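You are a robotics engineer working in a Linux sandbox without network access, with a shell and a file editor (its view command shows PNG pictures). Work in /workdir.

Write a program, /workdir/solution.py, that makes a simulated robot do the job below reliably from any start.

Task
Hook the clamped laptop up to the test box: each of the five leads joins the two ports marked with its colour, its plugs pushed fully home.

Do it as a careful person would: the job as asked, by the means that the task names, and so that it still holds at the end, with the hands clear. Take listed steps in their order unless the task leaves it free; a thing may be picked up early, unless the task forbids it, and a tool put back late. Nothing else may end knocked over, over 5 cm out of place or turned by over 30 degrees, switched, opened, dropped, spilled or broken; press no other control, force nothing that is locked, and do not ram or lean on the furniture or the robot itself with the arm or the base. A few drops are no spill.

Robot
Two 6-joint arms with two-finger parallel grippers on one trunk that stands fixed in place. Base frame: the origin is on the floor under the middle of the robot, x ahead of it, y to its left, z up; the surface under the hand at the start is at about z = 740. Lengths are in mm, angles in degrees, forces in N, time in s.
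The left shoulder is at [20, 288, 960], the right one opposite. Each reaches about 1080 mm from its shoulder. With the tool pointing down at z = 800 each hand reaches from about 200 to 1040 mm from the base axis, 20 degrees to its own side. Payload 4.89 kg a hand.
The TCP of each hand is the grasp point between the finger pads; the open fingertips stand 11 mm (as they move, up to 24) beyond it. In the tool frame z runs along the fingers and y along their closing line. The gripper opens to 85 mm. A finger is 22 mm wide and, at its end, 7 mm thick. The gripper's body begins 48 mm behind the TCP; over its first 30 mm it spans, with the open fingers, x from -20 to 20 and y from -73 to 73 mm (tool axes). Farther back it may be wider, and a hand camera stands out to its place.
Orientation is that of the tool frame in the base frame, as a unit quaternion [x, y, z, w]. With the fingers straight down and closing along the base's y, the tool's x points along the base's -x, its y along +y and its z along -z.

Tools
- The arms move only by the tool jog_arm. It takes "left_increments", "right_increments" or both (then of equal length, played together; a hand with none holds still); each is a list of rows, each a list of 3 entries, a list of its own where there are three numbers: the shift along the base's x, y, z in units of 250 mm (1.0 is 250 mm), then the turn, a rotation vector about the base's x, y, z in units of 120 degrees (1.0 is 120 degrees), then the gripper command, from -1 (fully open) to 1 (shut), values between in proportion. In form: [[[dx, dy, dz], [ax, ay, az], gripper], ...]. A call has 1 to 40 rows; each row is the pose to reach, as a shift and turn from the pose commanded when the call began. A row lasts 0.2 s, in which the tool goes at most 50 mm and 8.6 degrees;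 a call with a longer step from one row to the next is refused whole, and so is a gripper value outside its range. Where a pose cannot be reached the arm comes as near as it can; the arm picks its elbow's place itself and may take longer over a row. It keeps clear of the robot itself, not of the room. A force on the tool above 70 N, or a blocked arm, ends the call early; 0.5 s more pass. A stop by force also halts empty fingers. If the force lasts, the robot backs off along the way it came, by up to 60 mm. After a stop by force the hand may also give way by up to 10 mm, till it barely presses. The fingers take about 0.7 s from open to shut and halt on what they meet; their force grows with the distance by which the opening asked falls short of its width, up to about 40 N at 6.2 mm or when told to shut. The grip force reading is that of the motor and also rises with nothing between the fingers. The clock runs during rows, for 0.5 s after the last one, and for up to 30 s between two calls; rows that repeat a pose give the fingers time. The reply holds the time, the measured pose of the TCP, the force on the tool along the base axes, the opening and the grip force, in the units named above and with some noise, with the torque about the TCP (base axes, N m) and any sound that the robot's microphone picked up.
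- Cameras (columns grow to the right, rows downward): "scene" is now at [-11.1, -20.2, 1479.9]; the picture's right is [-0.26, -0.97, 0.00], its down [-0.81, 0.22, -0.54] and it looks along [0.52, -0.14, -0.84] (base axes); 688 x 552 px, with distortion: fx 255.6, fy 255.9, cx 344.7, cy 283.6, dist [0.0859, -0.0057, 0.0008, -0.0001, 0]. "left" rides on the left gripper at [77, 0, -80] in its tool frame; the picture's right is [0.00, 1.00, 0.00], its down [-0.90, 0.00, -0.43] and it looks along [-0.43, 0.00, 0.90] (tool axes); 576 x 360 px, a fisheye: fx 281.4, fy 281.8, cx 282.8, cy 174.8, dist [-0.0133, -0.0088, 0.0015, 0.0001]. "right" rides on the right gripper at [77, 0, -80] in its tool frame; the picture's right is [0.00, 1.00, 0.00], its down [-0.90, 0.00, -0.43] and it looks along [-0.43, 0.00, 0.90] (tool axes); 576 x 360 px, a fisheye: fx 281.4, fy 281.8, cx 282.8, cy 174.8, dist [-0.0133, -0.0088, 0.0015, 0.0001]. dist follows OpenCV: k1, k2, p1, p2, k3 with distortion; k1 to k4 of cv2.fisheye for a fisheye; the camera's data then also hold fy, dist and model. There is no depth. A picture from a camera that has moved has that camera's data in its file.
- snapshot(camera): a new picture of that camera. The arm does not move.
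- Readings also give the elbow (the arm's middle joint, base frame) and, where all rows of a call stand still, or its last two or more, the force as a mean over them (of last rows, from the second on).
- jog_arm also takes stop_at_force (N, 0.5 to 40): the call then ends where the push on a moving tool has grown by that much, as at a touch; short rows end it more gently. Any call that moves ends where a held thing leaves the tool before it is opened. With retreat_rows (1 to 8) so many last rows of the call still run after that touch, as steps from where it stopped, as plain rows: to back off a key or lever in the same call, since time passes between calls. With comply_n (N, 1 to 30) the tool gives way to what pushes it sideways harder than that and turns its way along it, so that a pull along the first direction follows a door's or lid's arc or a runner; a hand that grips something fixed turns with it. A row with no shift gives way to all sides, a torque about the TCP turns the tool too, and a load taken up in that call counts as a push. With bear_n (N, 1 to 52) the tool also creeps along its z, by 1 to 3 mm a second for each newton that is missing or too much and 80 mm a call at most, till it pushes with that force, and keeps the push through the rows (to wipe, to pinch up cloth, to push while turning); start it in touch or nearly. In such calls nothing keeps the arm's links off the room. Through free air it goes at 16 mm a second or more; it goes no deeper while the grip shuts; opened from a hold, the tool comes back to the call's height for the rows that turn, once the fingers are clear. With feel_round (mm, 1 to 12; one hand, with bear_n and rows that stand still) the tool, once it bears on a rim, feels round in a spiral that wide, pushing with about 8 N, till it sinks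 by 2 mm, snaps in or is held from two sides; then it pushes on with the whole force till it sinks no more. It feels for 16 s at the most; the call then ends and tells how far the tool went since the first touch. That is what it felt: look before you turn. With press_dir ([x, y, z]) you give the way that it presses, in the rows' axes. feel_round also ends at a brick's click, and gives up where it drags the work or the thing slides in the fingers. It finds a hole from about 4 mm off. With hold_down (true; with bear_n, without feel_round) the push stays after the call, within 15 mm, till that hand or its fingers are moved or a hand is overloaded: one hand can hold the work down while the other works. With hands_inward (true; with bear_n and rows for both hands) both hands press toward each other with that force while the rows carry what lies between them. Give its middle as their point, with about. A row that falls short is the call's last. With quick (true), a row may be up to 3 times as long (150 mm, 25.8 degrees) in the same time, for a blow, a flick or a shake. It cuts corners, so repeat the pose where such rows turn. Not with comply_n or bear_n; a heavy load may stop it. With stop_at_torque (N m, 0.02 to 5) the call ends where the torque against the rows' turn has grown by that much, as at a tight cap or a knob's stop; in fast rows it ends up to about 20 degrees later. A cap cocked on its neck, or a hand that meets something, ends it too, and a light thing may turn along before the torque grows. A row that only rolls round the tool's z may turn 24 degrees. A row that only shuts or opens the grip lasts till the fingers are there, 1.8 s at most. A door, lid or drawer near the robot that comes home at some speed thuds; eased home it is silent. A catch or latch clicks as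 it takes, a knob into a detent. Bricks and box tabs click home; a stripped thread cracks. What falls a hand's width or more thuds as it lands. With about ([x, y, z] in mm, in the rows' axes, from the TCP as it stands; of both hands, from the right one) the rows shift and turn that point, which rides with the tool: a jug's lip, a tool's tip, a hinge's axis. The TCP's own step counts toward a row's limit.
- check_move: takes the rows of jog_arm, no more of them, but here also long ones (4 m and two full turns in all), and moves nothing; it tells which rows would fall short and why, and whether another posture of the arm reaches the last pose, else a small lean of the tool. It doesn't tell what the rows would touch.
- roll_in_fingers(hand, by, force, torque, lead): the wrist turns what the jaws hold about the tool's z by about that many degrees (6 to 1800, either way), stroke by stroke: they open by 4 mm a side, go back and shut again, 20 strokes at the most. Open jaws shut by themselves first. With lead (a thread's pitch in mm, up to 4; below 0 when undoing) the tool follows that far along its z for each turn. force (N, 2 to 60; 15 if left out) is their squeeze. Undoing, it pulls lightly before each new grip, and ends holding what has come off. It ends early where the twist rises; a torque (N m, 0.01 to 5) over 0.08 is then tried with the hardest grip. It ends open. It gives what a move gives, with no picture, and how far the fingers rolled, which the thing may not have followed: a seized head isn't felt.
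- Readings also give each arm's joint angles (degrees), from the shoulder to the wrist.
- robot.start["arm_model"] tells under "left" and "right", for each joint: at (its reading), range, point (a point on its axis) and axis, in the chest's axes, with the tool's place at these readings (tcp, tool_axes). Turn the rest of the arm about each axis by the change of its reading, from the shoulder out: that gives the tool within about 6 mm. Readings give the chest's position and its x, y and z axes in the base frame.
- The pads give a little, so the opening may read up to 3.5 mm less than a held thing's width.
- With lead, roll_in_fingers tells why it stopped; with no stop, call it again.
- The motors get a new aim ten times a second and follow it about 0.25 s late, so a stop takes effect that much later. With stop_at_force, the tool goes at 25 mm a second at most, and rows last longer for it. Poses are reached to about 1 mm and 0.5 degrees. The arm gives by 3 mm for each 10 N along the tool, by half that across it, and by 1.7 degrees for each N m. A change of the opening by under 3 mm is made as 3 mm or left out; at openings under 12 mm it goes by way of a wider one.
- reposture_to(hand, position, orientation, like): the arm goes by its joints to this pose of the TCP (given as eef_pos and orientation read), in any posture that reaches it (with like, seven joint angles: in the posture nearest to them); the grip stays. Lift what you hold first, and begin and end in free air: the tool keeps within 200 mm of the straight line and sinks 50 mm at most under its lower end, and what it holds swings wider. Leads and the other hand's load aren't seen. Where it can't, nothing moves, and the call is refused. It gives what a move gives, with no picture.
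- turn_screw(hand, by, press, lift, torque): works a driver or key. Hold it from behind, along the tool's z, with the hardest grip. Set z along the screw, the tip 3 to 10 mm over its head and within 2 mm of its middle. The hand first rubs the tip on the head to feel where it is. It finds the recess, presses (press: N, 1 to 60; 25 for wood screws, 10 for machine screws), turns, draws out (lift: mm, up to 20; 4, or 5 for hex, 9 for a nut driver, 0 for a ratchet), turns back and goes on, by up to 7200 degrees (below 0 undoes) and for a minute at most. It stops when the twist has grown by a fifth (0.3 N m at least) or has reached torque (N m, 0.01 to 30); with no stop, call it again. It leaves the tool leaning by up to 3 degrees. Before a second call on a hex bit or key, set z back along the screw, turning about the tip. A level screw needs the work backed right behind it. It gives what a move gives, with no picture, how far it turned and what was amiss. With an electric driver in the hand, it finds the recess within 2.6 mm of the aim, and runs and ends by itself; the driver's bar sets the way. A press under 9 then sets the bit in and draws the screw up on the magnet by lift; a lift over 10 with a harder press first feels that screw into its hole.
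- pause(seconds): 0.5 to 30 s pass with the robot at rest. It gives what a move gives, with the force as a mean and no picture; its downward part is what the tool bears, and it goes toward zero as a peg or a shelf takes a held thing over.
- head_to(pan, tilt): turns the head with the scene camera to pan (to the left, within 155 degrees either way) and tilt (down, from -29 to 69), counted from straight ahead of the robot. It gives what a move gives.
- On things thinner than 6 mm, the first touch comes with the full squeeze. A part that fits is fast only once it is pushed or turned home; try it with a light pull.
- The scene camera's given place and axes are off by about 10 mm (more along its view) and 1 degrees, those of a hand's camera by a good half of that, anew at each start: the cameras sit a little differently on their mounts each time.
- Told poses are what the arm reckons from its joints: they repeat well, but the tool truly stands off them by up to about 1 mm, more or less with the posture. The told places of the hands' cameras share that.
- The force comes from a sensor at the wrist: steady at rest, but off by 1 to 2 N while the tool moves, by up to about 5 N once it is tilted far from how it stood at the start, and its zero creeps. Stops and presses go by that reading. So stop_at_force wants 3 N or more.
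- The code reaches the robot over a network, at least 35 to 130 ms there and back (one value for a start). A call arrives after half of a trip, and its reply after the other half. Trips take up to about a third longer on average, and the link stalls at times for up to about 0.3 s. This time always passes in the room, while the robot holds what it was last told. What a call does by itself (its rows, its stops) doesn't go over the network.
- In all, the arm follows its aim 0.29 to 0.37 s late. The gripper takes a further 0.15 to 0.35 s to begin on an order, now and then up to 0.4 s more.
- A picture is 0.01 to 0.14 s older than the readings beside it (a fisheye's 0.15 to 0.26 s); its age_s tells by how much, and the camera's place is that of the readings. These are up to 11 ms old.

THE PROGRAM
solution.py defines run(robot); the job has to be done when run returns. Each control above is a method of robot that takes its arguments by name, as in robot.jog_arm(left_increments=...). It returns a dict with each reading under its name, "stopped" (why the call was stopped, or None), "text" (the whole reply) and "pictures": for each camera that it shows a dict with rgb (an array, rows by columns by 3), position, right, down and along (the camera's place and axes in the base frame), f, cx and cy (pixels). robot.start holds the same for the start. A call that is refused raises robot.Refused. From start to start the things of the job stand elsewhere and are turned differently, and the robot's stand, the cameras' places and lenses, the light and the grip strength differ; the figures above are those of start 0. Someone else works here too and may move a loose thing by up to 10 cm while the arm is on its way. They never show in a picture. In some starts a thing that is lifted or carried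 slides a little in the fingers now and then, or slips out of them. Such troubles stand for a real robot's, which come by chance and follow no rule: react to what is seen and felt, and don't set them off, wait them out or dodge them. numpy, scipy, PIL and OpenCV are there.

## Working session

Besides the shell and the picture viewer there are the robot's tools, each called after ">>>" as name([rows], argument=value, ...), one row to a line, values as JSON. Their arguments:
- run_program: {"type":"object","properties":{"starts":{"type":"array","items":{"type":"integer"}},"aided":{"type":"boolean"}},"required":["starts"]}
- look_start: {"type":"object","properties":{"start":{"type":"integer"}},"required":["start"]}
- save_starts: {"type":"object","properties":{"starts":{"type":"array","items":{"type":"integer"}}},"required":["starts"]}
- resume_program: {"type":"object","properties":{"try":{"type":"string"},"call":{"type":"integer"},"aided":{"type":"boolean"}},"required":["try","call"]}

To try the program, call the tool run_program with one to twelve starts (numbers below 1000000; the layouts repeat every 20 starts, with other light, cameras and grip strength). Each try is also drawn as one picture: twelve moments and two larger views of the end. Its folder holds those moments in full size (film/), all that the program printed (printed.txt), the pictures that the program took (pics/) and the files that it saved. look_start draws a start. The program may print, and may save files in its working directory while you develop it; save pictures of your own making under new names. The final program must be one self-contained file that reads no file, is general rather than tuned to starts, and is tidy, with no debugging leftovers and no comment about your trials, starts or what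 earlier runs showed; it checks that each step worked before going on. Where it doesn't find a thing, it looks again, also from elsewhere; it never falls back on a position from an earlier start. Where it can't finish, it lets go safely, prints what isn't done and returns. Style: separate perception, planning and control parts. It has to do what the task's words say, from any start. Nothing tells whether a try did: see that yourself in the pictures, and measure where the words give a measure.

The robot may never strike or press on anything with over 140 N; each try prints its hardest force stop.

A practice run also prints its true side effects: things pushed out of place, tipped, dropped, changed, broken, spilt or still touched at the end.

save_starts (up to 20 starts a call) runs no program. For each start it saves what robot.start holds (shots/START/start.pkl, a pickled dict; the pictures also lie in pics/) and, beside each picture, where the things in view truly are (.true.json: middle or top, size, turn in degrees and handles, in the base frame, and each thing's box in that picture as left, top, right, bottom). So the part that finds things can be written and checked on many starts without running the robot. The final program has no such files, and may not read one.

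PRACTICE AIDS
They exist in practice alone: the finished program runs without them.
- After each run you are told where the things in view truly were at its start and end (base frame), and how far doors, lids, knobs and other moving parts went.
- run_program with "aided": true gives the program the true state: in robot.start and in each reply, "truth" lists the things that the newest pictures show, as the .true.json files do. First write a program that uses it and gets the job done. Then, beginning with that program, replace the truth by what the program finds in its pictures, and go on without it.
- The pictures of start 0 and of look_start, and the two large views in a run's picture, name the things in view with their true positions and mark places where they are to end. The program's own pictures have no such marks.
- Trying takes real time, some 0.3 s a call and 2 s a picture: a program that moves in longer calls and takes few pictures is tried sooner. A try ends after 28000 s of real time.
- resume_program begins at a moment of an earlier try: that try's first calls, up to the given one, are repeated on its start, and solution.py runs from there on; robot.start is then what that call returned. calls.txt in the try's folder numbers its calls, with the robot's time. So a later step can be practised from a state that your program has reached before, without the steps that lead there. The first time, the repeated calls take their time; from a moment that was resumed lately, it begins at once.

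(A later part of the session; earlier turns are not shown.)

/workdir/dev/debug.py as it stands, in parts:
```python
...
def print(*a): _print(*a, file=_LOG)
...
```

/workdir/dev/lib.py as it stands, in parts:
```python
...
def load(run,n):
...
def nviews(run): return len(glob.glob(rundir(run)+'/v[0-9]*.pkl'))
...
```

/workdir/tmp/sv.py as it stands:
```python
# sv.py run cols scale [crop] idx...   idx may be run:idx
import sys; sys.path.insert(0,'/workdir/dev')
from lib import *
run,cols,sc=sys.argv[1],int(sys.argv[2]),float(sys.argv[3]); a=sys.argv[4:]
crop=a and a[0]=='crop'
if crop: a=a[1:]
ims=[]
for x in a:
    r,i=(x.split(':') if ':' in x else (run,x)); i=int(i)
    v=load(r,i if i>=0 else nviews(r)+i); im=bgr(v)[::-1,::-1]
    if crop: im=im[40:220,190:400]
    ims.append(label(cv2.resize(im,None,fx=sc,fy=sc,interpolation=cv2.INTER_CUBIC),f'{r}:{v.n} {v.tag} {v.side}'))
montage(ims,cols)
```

View /workdir/tmp/a.png

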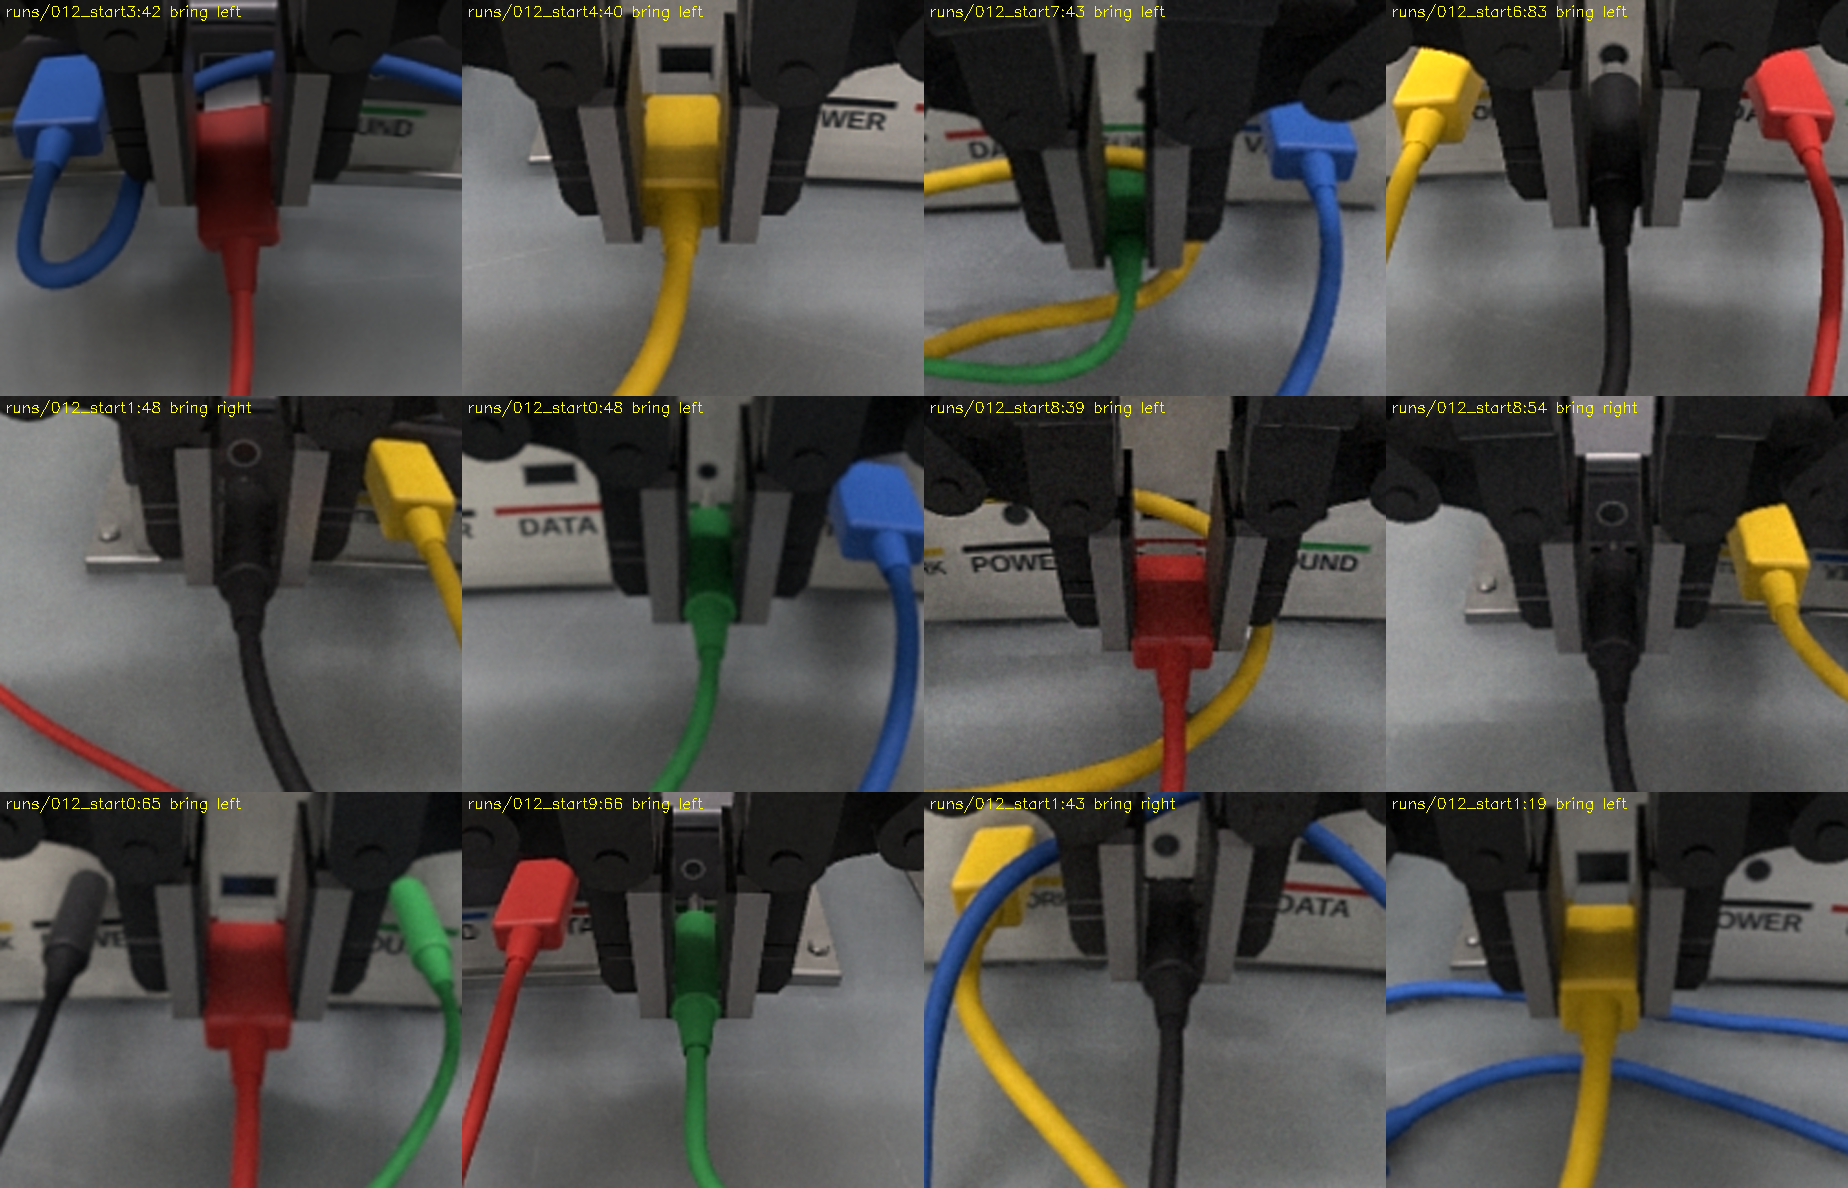

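```bash
cd /workdir; python tmp/sv.py runs/012_start3 3 1.05 39 41 42 runs/012_start7:40 runs/012_start7:42 runs/012_start7:43 runs/012_start8:36 runs/012_start8:38 runs/012_start8:39 runs/012_start1:40 runs/012_start1:42 runs/012_start1:43
```

```text
(no output)
```

View /workdir/tmp/a.png

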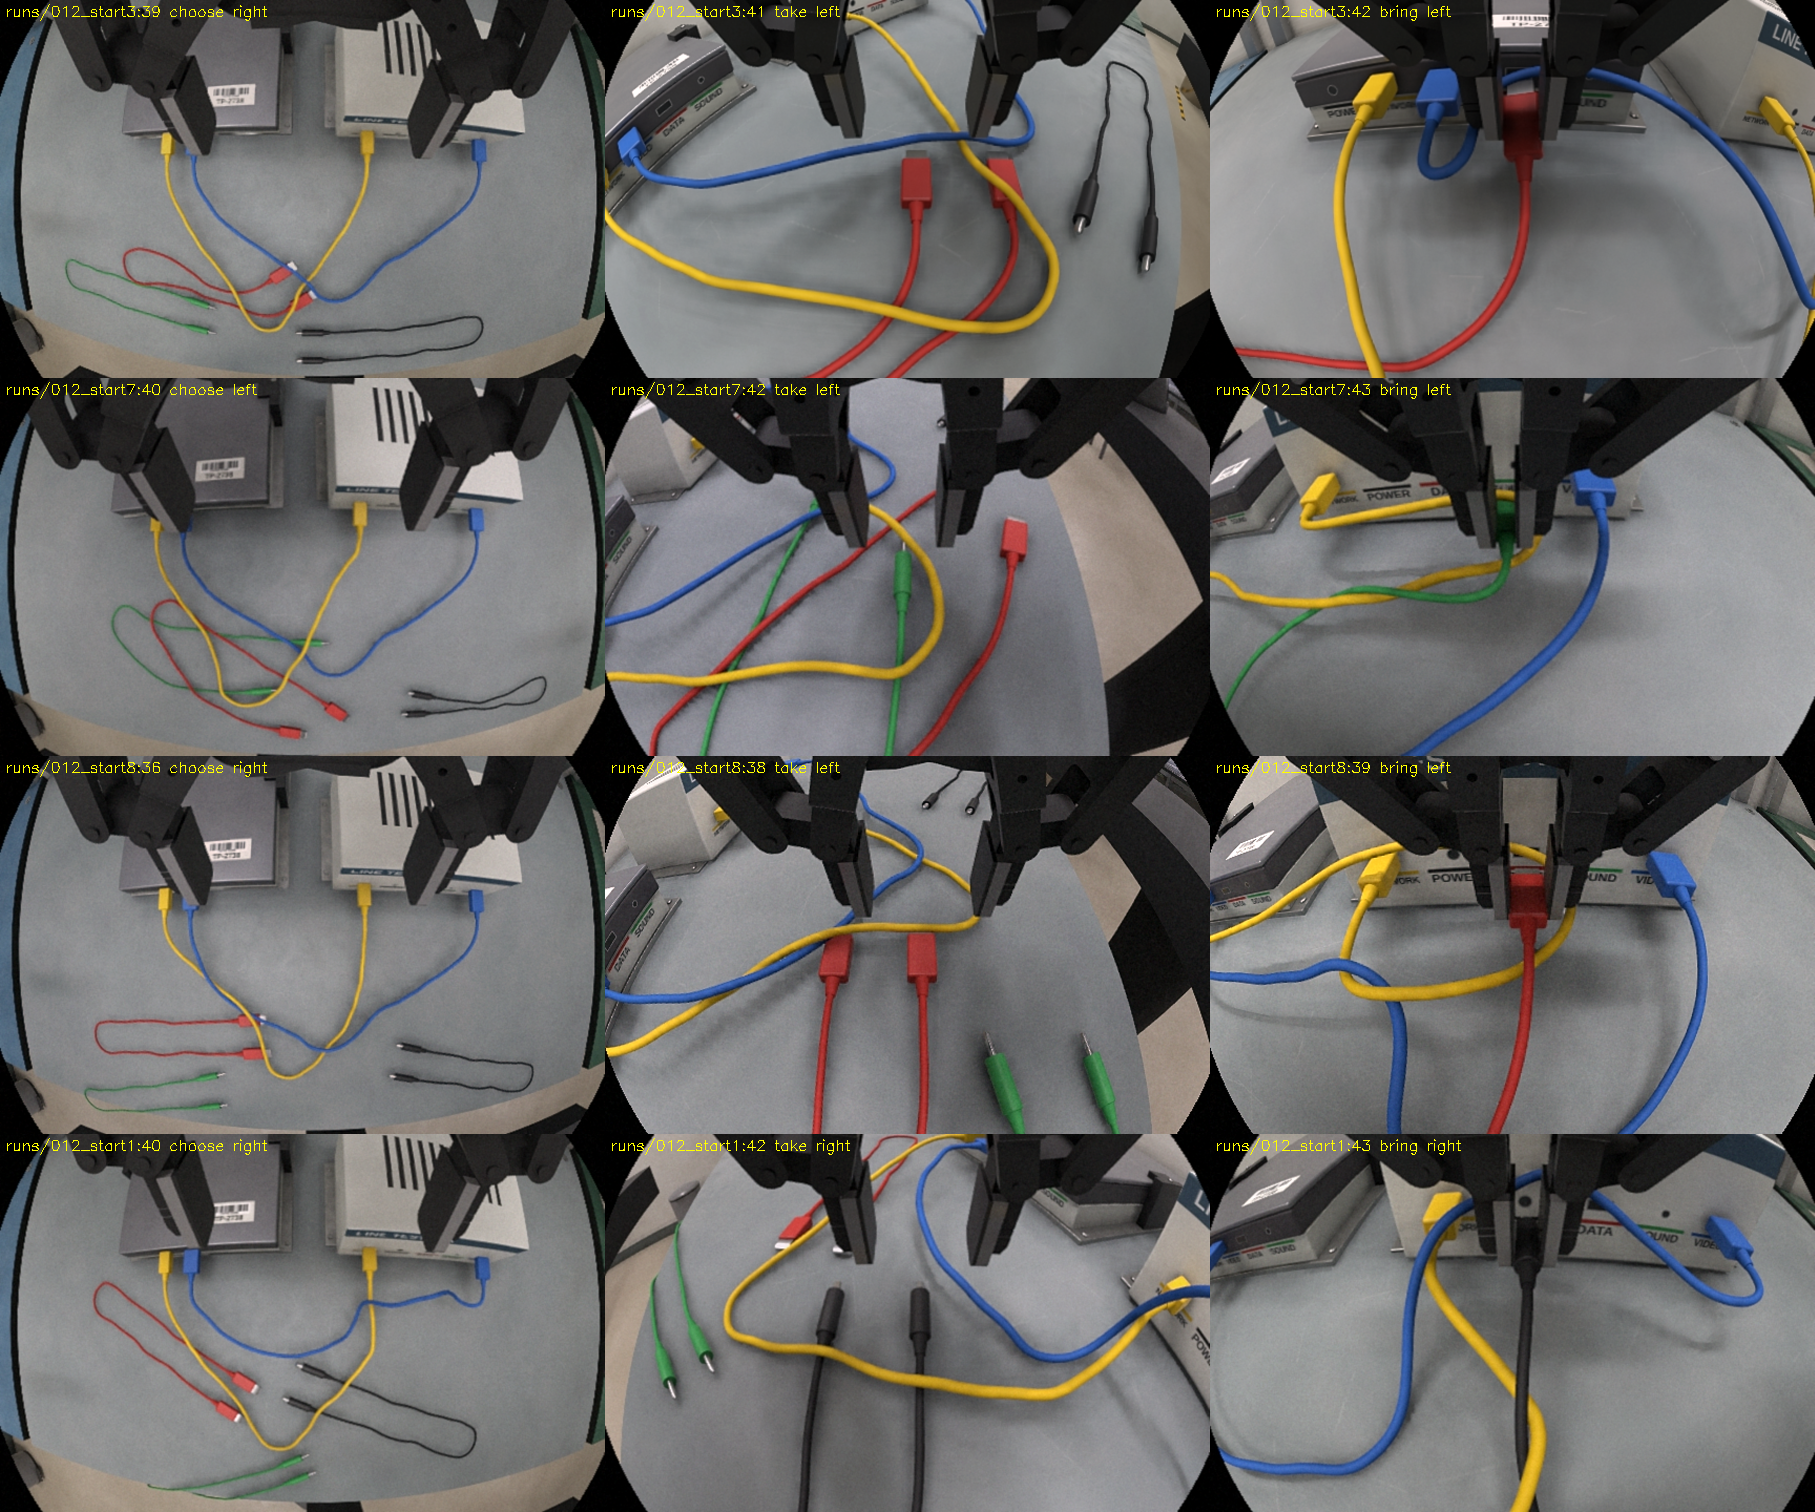

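```bash
cd /workdir; sed -n 328,352p runs/012_start4/log.txt | cut -c1-170; echo ...; sed -n 405,464p runs/012_start4/log.txt | cut -c1-170; cat > tmp/tr.py <<'E'
import sys; sys.path.insert(0,'/workdir/dev')
from lib import *
run,col=sys.argv[1],sys.argv[2]; last=None
for n in range(int(sys.argv[3]) if len(sys.argv)>3 else 0,nviews(run)):
    d=pickle.load(open(f'{run}/v{n:03d}.pkl','rb')); t=d['truth']
    if not t: continue
    s=sorted((tuple(x.get('middle',x.get('top'))),x.get('turn',x.get('turn_deg'))) for x in t if col in x['name'] and 'plug' in x['name'])
    if s!=last: print(n,d['call'],d['tag'],s); last=s
E
python - <<'E'
import pickle
d=pickle.load(open('/workdir/runs/012_start4/v050.pkl','rb')); print(d['truth'][:3])
E
```

```text
      #343 to [560.8 150.4 801.8] at [560.9 150.2 802.2] F [ 0.5 -0.8 -0.3] M [0.05, 0.13, 0.08] op 10.8 37.1 
   held v68 steady [-0.2 -0.1 -0.1 -0.  -0.3 -0. ] 0.91
   bring  -> [-15.6  -0.1  24.2][-180.   -12.5  180. ]
#344 plug_in right black laptop [-15.6  -0.1  24.2][-180.   -12.5  180. ]
      #346 to [577.6 150.7 801.9] at [576.9 150.4 801.9] F [-3.4 -2.5  1.2] M [-0.01, 0.02, 0.0] op 10.8 36.6 
      #347 to [580.6 150.7 801.9] at [578.4 150.4 802. ] F [-5.9 -2.5  1.7] M [0.02, 0.15, 0.0] op 10.8 36.7 
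      #348 to [583.6 150.7 801.9] at [579.8 150.5 802. ] F [-10.2  -2.7   2.5] M [-0.08, 0.24, -0.03] op 10.8 36.7 
      #349 to [586.6 150.7 801.9] at [580.6 150.5 802.1] F [-14.7  -4.1   2.9] M [0.0, 0.31, -0.03] op 10.8 37.0 
      #350 to [589.6 150.7 801.9] at [581.  150.6 802.3] F [-23.2  -6.5   4.1] M [0.0, 0.43, -0.04] op 10.8 36.7 
      #351 to [592.6 150.7 801.9] at [582.  150.5 801.6] F [-28.6  -6.9   4. ] M [-0.02, 0.51, -0.04] op 10.8 36.4 
      #352 to [595.6 150.7 801.9] at [583.6 150.5 800.9] F [-31.6  -7.3   3.1] M [-0.07, 0.65, -0.04] op 10.8 36.8 
      #353 to [598.6 150.7 801.9] at [585.7 150.9 800.7] F [-35.1  -8.2   3.1] M [-0.01, 0.65, -0.03] op 10.8 36.5 
      #354 to [601.6 150.7 801.9] at [586.2 150.8 800.7] F [-41.9  -9.    4.3] M [0.0, 0.69, -0.02] op 10.8 36.6 
      #355 to [604.6 150.7 801.9] at [586.6 150.7 800.8] F [-50.1 -10.8   5.7] M [-0.03, 0.86, 0.0] op 10.8 36.8 
      #356 to [607.6 150.7 801.9] at [586.8 150.8 800.9] F [-56.8 -14.2   6.8] M [-0.12, 0.96, -0.04] op 10.8 36.9 
      #357 to [587.1 150.7 801.9] at [585.6 150.5 800.2] F [-4.3 -3.9 -3. ] M [-0.04, 0.45, 0.04] op 10.8 36.7 
   push  -> stuck
   seated_gap v69 black -> 4.03
#360 press_home right black [605.1 150.5 781.9][0. 0. 0.] 4.03
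      #363 to [563.1 150.6 798.8] at [557.6 151.4 798.7] F [-13.   -2.    1.1] M [0.09, 0.34, -0.04] op 7.2 36.5 
      #364 to [557.9 150.6 798.8] at [557.5 151.2 798.7] F [-0.1 -0.8 -0.1] M [0.12, 0.2, 0.04] op 7.2 36.7 
   push  -> blocked
   seated_gap v70 black -> 4.72
   press_home  -> [blocked, 4.72]
   plug_in  -> True
...
      #418 to [ 587.3 -260.5  803.6] at [ 580.9 -260.8  804.1] F [-18.4   3.9   3.2] M [0.08, 0.09, 0.14] op 9.6 36.4 
      #419 to [ 590.3 -260.5  803.6] at [ 583.8 -260.9  803.6] F [-18.3   4.1   2.6] M [0.06, 0.13, 0.12] op 9.6 36.7 
      #420 ['heard: snap']
      #420 to [ 593.3 -260.5  803.6] at [ 585.7 -261.   803.9] F [-21.    4.7   3.2] M [0.09, 0.17, 0.11] op 9.6 36.5 
      #421 to [ 595.3 -260.5  803.6] at [ 586.  -261.   803.8] F [-26.5   5.6   3.8] M [0.18, 0.3, 0.14] op 9.6 36.4 
      #422 to [ 586.3 -260.5  803.6] at [ 585.6 -260.8  803.4] F [-4.6  0.1  0.8] M [0.02, -0.11, 0.01] op 9.6 36.8 
   push  -> home
   seated_gap v80 green -> -1.11
   plug_in  -> True
#425 inspect 
   seated_gap v81 yellow -> -0.32
   seated_gap v81 blue -> 2.38
   seated_gap v82 blue -> 2.48
#431 press_home left blue [604.5  74.7 782.4][-0.1  0.   0. ] 2.48
      #434 to [564.2  74.6 799.4] at [558.9  74.3 799.1] F [-13.3  -0.6   1.6] M [0.1, 0.14, 0.05] op 7.9 36.5 
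      #435 to [567.2  74.6 799.4] at [560.9  74.3 798.6] F [-17.7  -0.1   2.8] M [-0.01, 0.17, 0.04] op 7.9 36.9 
      #436 to [570.2  74.6 799.4] at [561.2  74.6 798.8] F [-25.4   1.    3.7] M [0.04, 0.27, 0.0] op 7.9 36.4 
      #437 to [573.2  74.6 799.4] at [561.5  74.6 799. ] F [-33.5   1.5   5.5] M [0.02, 0.49, 0.03] op 7.9 36.4 
      #438 to [576.2  74.6 799.4] at [563.1  74.7 798.5] F [-38.8   1.1   6.6] M [0.05, 0.52, 0.04] op 8.4 36.8 
      #439 to [579.2  74.6 799.4] at [564.2  74.6 798.5] F [-43.3   1.2   8. ] M [0.06, 0.65, 0.03] op 8.4 37.0 
      #440 to [582.2  74.6 799.4] at [564.4  74.6 798.6] F [-49.8   1.6   9.8] M [0.09, 0.74, 0.03] op 8.4 36.2 
      #441 to [585.2  74.6 799.4] at [564.7  74.5 798.6] F [-58.9   2.3  11.5] M [0.14, 0.86, 0.06] op 8.4 36.7 
      #442 to [565.   74.6 799.4] at [563.8  74.7 798.3] F [-3.7 -0.3  0.5] M [-0.07, -0.06, -0.02] op 8.4 36.4 
   push  -> stuck
   seated_gap v83 blue -> 0.08
   press_home  -> [stuck, 0.08]
   seated_gap v81 red -> -0.45
   seated_gap v81 green -> -0.97
   seated_gap v81 black -> 4.00
   seated_gap v84 black -> 1.68
#448 press_home left black [604.6 150.7 782.4][-0.1  0.   0. ] 1.68
      #451 to [565.1 150.7 799.5] at [559.8 150.8 798.9] F [-13.8   0.    2.1] M [0.09, 0.07, 0.03] op 7.6 37.0 
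      #452 to [568.1 150.7 799.5] at [560.3 150.9 798.2] F [-22.1   0.3   3.6] M [0.09, 0.26, 0.04] op 7.6 36.9 
      #453 ['heard: snap']
      #453 to [571.1 150.7 799.5] at [563.4 150.6 798.3] F [-23.6  -0.1   2.6] M [0.05, 0.28, 0.0] op 7.6 36.8 
      #454 to [573.1 150.7 799.5] at [563.7 150.5 798.4] F [-28.    0.    3.8] M [0.09, 0.36, 0.01] op 7.6 37.0 
      #455 to [564.  150.7 799.5] at [563.2 150.8 798.8] F [-3.9 -0.3  0.4] M [0.01, -0.12, 0.02] op 7.6 36.5 
   push  -> home
   seated_gap v85 black -> 0.62
   press_home  -> [home, 0.62]
   seated_gap v86 yellow -> 0.29
   seated_gap v86 blue -> 1.79
   seated_gap v87 blue -> 2.19
#465 press_home right blue [ 604.8 -300.5  782. ][0. 0. 0.] 2.19
      #468 to [ 564.8 -300.5  798.9] at [ 561.1 -300.3  797.8] F [-11.9  -0.5   0.7] M [0.01, 0.24, -0.01] op 7.9 36.5 
      #469 to [ 567.8 -300.5  798.9] at [ 561.3 -300.5  797.9] F [-18.1  -1.1   1.9] M [-0.01, 0.34, 0.02] op 7.9 36.6 
      #470 to [ 570.8 -300.5  798.9] at [ 561.5 -300.5  797.9] F [-27.2  -1.3   4.1] M [-0.03, 0.5, -0.02] op 7.9 36.4 
      #471 to [ 573.8 -300.5  798.9] at [ 561.6 -300.5  797.9] F [-33.5  -1.6   5.5] M [-0.03, 0.6, -0.03] op 7.9 35.9 
      #472 to [ 576.8 -300.5  798.9] at [ 563.3 -300.6  797.4] F [-38.5  -2.1   6.5] M [0.01, 0.64, -0.03] op 8.4 37.1 
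      #473 to [ 579.8 -300.5  798.9] at [ 563.8 -300.6  797.3] F [-44.4  -2.4   6.8] M [0.01, 0.7, -0.03] op 8.4 36.4 
      #474 to [ 582.8 -300.5  798.9] at [ 564.  -300.5  797.1] F [-52.4  -2.8   8.4] M [-0.04, 0.81, -0.05] op 8.4 37.0 
      #475 to [ 585.8 -300.5  798.9] at [ 564.3 -300.4  797.1] F [-62.2  -3.1   9.9] M [0.03, 0.95, -0.08] op 8.4 36.7 
      #476 to [ 564.6 -300.5  798.9] at [ 563.5 -300.5  797.1] F [-2.3 -0.1 -0.2] M [0.0, 0.23, 0.01] op 8.4 37.0 
   push  -> stuck
   seated_gap v88 blue -> 0.48
   press_home  -> [stuck, 0.48]
   seated_gap v86 red -> -0.14
   seated_gap v86 green -> -0.58
   seated_gap v86 black -> -0.46
sim time 823.3 cpu 42 calls 479 views 89
[{'name': 'black power lead', 'centre': [383.0, -288.0, 743.0], 'corners': [[322.0, -164.0, 746.0], [397.0, -405.0, 742.0], [434.0, -390.0, 742.0], [371.0, -151.0, 746.0]], 'top_z': 746.0}, {'name': 'black power plug', 'centre': [365.0, -129.0, 746.0], 'size': [11.0, 11.0, 50.0], 'yaw': 15.0, 'tilt': 90, 'foot_top_z': [740.0, 751.0]}, {'name': 'black power plug', 'centre': [317.0, -142.0, 746.0], 'size': [11.0, 11.0, 50.0], 'yaw': 15.0, 'tilt': 90, 'foot_top_z': [740.0, 751.0]}]
```

```bash
cd /workdir; sed -i "s/x.get('middle',x.get('top'))),x.get('turn',x.get('turn_deg')))/x['centre']),x['yaw'],x['tilt'])/" tmp/tr.py; python tmp/tr.py runs/012_start4 blue 25; python tmp/tr.py runs/012_start4 black 66;  python tmp/tr.py runs/012_start3 red 41;  python tmp/tr.py runs/012_start7 red 92; grep -n "blue" runs/012_start4/log.txt | grep -E "plug_in|seated_gap"; python tmp/sv.py runs/012_start4 3 1.05 68 69 70 81 82 83 84 85 87
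```

```text
25 97 take [((579.0, -208.0, 745.0), -118.0, 90), ((589.0, 75.0, 782.0), -90.0, 90)]
26 102 bring [((565.0, -300.0, 783.0), -91.0, 90), ((589.0, 75.0, 782.0), -90.0, 90)]
27 113 plug_in [((589.0, -300.0, 782.0), -90.0, 90), ((589.0, 75.0, 782.0), -90.0, 90)]
31 128 bring [((589.0, -300.0, 782.0), -91.0, 90), ((589.0, 75.0, 782.0), -90.0, 91)]
32 140 plug_in [((589.0, -300.0, 782.0), -91.0, 90), ((589.0, 75.0, 781.0), -90.0, 92)]
52 260 plug_in [((589.0, -300.0, 782.0), -91.0, 90), ((589.0, 75.0, 781.0), -90.0, 93)]
55 279 choose [((587.0, -298.0, 783.0), -96.0, 86), ((587.0, 73.0, 784.0), -83.0, 85)]
58 291 bring [((587.0, -298.0, 783.0), -96.0, 88), ((587.0, 73.0, 783.0), -84.0, 88)]
59 302 plug_in [((587.0, -298.0, 783.0), -96.0, 88), ((587.0, 73.0, 782.0), -85.0, 90)]
63 318 bring [((587.0, -298.0, 783.0), -96.0, 88), ((587.0, 73.0, 782.0), -84.0, 90)]
64 329 plug_in [((587.0, -298.0, 782.0), -96.0, 89), ((587.0, 73.0, 782.0), -84.0, 91)]
68 344 bring [((587.0, -298.0, 782.0), -96.0, 89), ((587.0, 73.0, 782.0), -83.0, 91)]
69 360 plug_in [((587.0, -298.0, 782.0), -96.0, 89), ((587.0, 73.0, 781.0), -83.0, 92)]
70 367 press_home [((587.0, -298.0, 782.0), -96.0, 90), ((587.0, 73.0, 781.0), -83.0, 92)]
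83 445 press_home [((587.0, -298.0, 782.0), -96.0, 91), ((589.0, 75.0, 781.0), -90.0, 93)]
85 458 press_home [((587.0, -298.0, 782.0), -96.0, 91), ((589.0, 75.0, 781.0), -89.0, 93)]
88 479 press_home [((589.0, -300.0, 781.0), -90.0, 92), ((589.0, 75.0, 781.0), -89.0, 93)]
66 336 examine [((317.0, -142.0, 746.0), 15.0, 90), ((590.0, -180.0, 782.0), -90.0, 90)]
68 344 bring [((566.0, 151.0, 782.0), -89.0, 90), ((590.0, -180.0, 782.0), -90.0, 90)]
69 360 plug_in [((585.0, 150.0, 781.0), -87.0, 92), ((590.0, -180.0, 782.0), -90.0, 90)]
70 367 press_home [((585.0, 151.0, 781.0), -90.0, 92), ((590.0, -180.0, 782.0), -90.0, 90)]
85 458 press_home [((589.0, 151.0, 781.0), -88.0, 93), ((590.0, -180.0, 782.0), -90.0, 90)]
41 189 take [((381.0, 88.0, 744.0), -145.0, 90), ((420.0, 116.0, 744.0), -145.0, 90)]
42 194 bring [((381.0, 88.0, 744.0), -145.0, 90), ((564.0, 185.0, 777.0), -94.0, 114)]
43 225 plug_in [((381.0, 88.0, 744.0), -145.0, 90), ((585.0, 187.0, 780.0), -91.0, 95)]
44 233 press_home [((381.0, 88.0, 744.0), -145.0, 90), ((588.0, 186.0, 781.0), -87.0, 94)]
47 252 choose [((409.0, 114.0, 744.0), -175.0, 90), ((588.0, 187.0, 781.0), -89.0, 93)]
50 264 bring [((565.0, -71.0, 782.0), -91.0, 91), ((588.0, 187.0, 781.0), -89.0, 93)]
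51 271 choose [((520.0, -48.0, 744.0), -91.0, 90), ((588.0, 186.0, 781.0), -88.0, 93)]
54 284 bring [((566.0, -71.0, 782.0), -90.0, 91), ((588.0, 186.0, 781.0), -87.0, 93)]
55 294 plug_in [((588.0, 186.0, 781.0), -87.0, 93), ((589.0, -70.0, 782.0), -90.0, 91)]
60 322 plug_in [((588.0, 186.0, 781.0), -86.0, 94), ((589.0, -70.0, 782.0), -90.0, 91)]
80 430 press_home [((589.0, -70.0, 782.0), -90.0, 91), ((589.0, 187.0, 781.0), -90.0, 93)]
92 501 choose [((459.0, -24.0, 744.0), 118.0, 90), ((638.0, -218.0, 781.0), -95.0, 93)]
94 518 choose [((459.0, -25.0, 744.0), 121.0, 90), ((638.0, -218.0, 781.0), -95.0, 93)]
98 546 choose [((515.0, 54.0, 748.0), 168.0, 87), ((638.0, -218.0, 781.0), -95.0, 92)]
101 559 bring [((616.0, 37.0, 782.0), -90.0, 91), ((638.0, -218.0, 781.0), -95.0, 92)]
102 585 plug_in [((638.0, -218.0, 781.0), -95.0, 92), ((639.0, 38.0, 782.0), -90.0, 89)]
106 608 press_home [((639.0, -220.0, 781.0), -90.0, 93), ((639.0, 38.0, 782.0), -91.0, 90)]
25:#69 plug_in right blue laptop [-15.5   0.1  24.2][179.6 -12.7 179.4]
34:   seated_gap v20 blue -> -0.15
59:#102 plug_in left blue box [-14.4   0.3  29.6][ 179.9  -23.3 -179.8]
69:   seated_gap v27 blue -> -0.85
416:   seated_gap v81 blue -> 2.38
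417:   seated_gap v82 blue -> 2.48
429:   seated_gap v83 blue -> 0.08
446:   seated_gap v86 blue -> 1.79
447:   seated_gap v87 blue -> 2.19
459:   seated_gap v88 blue -> 0.48
```

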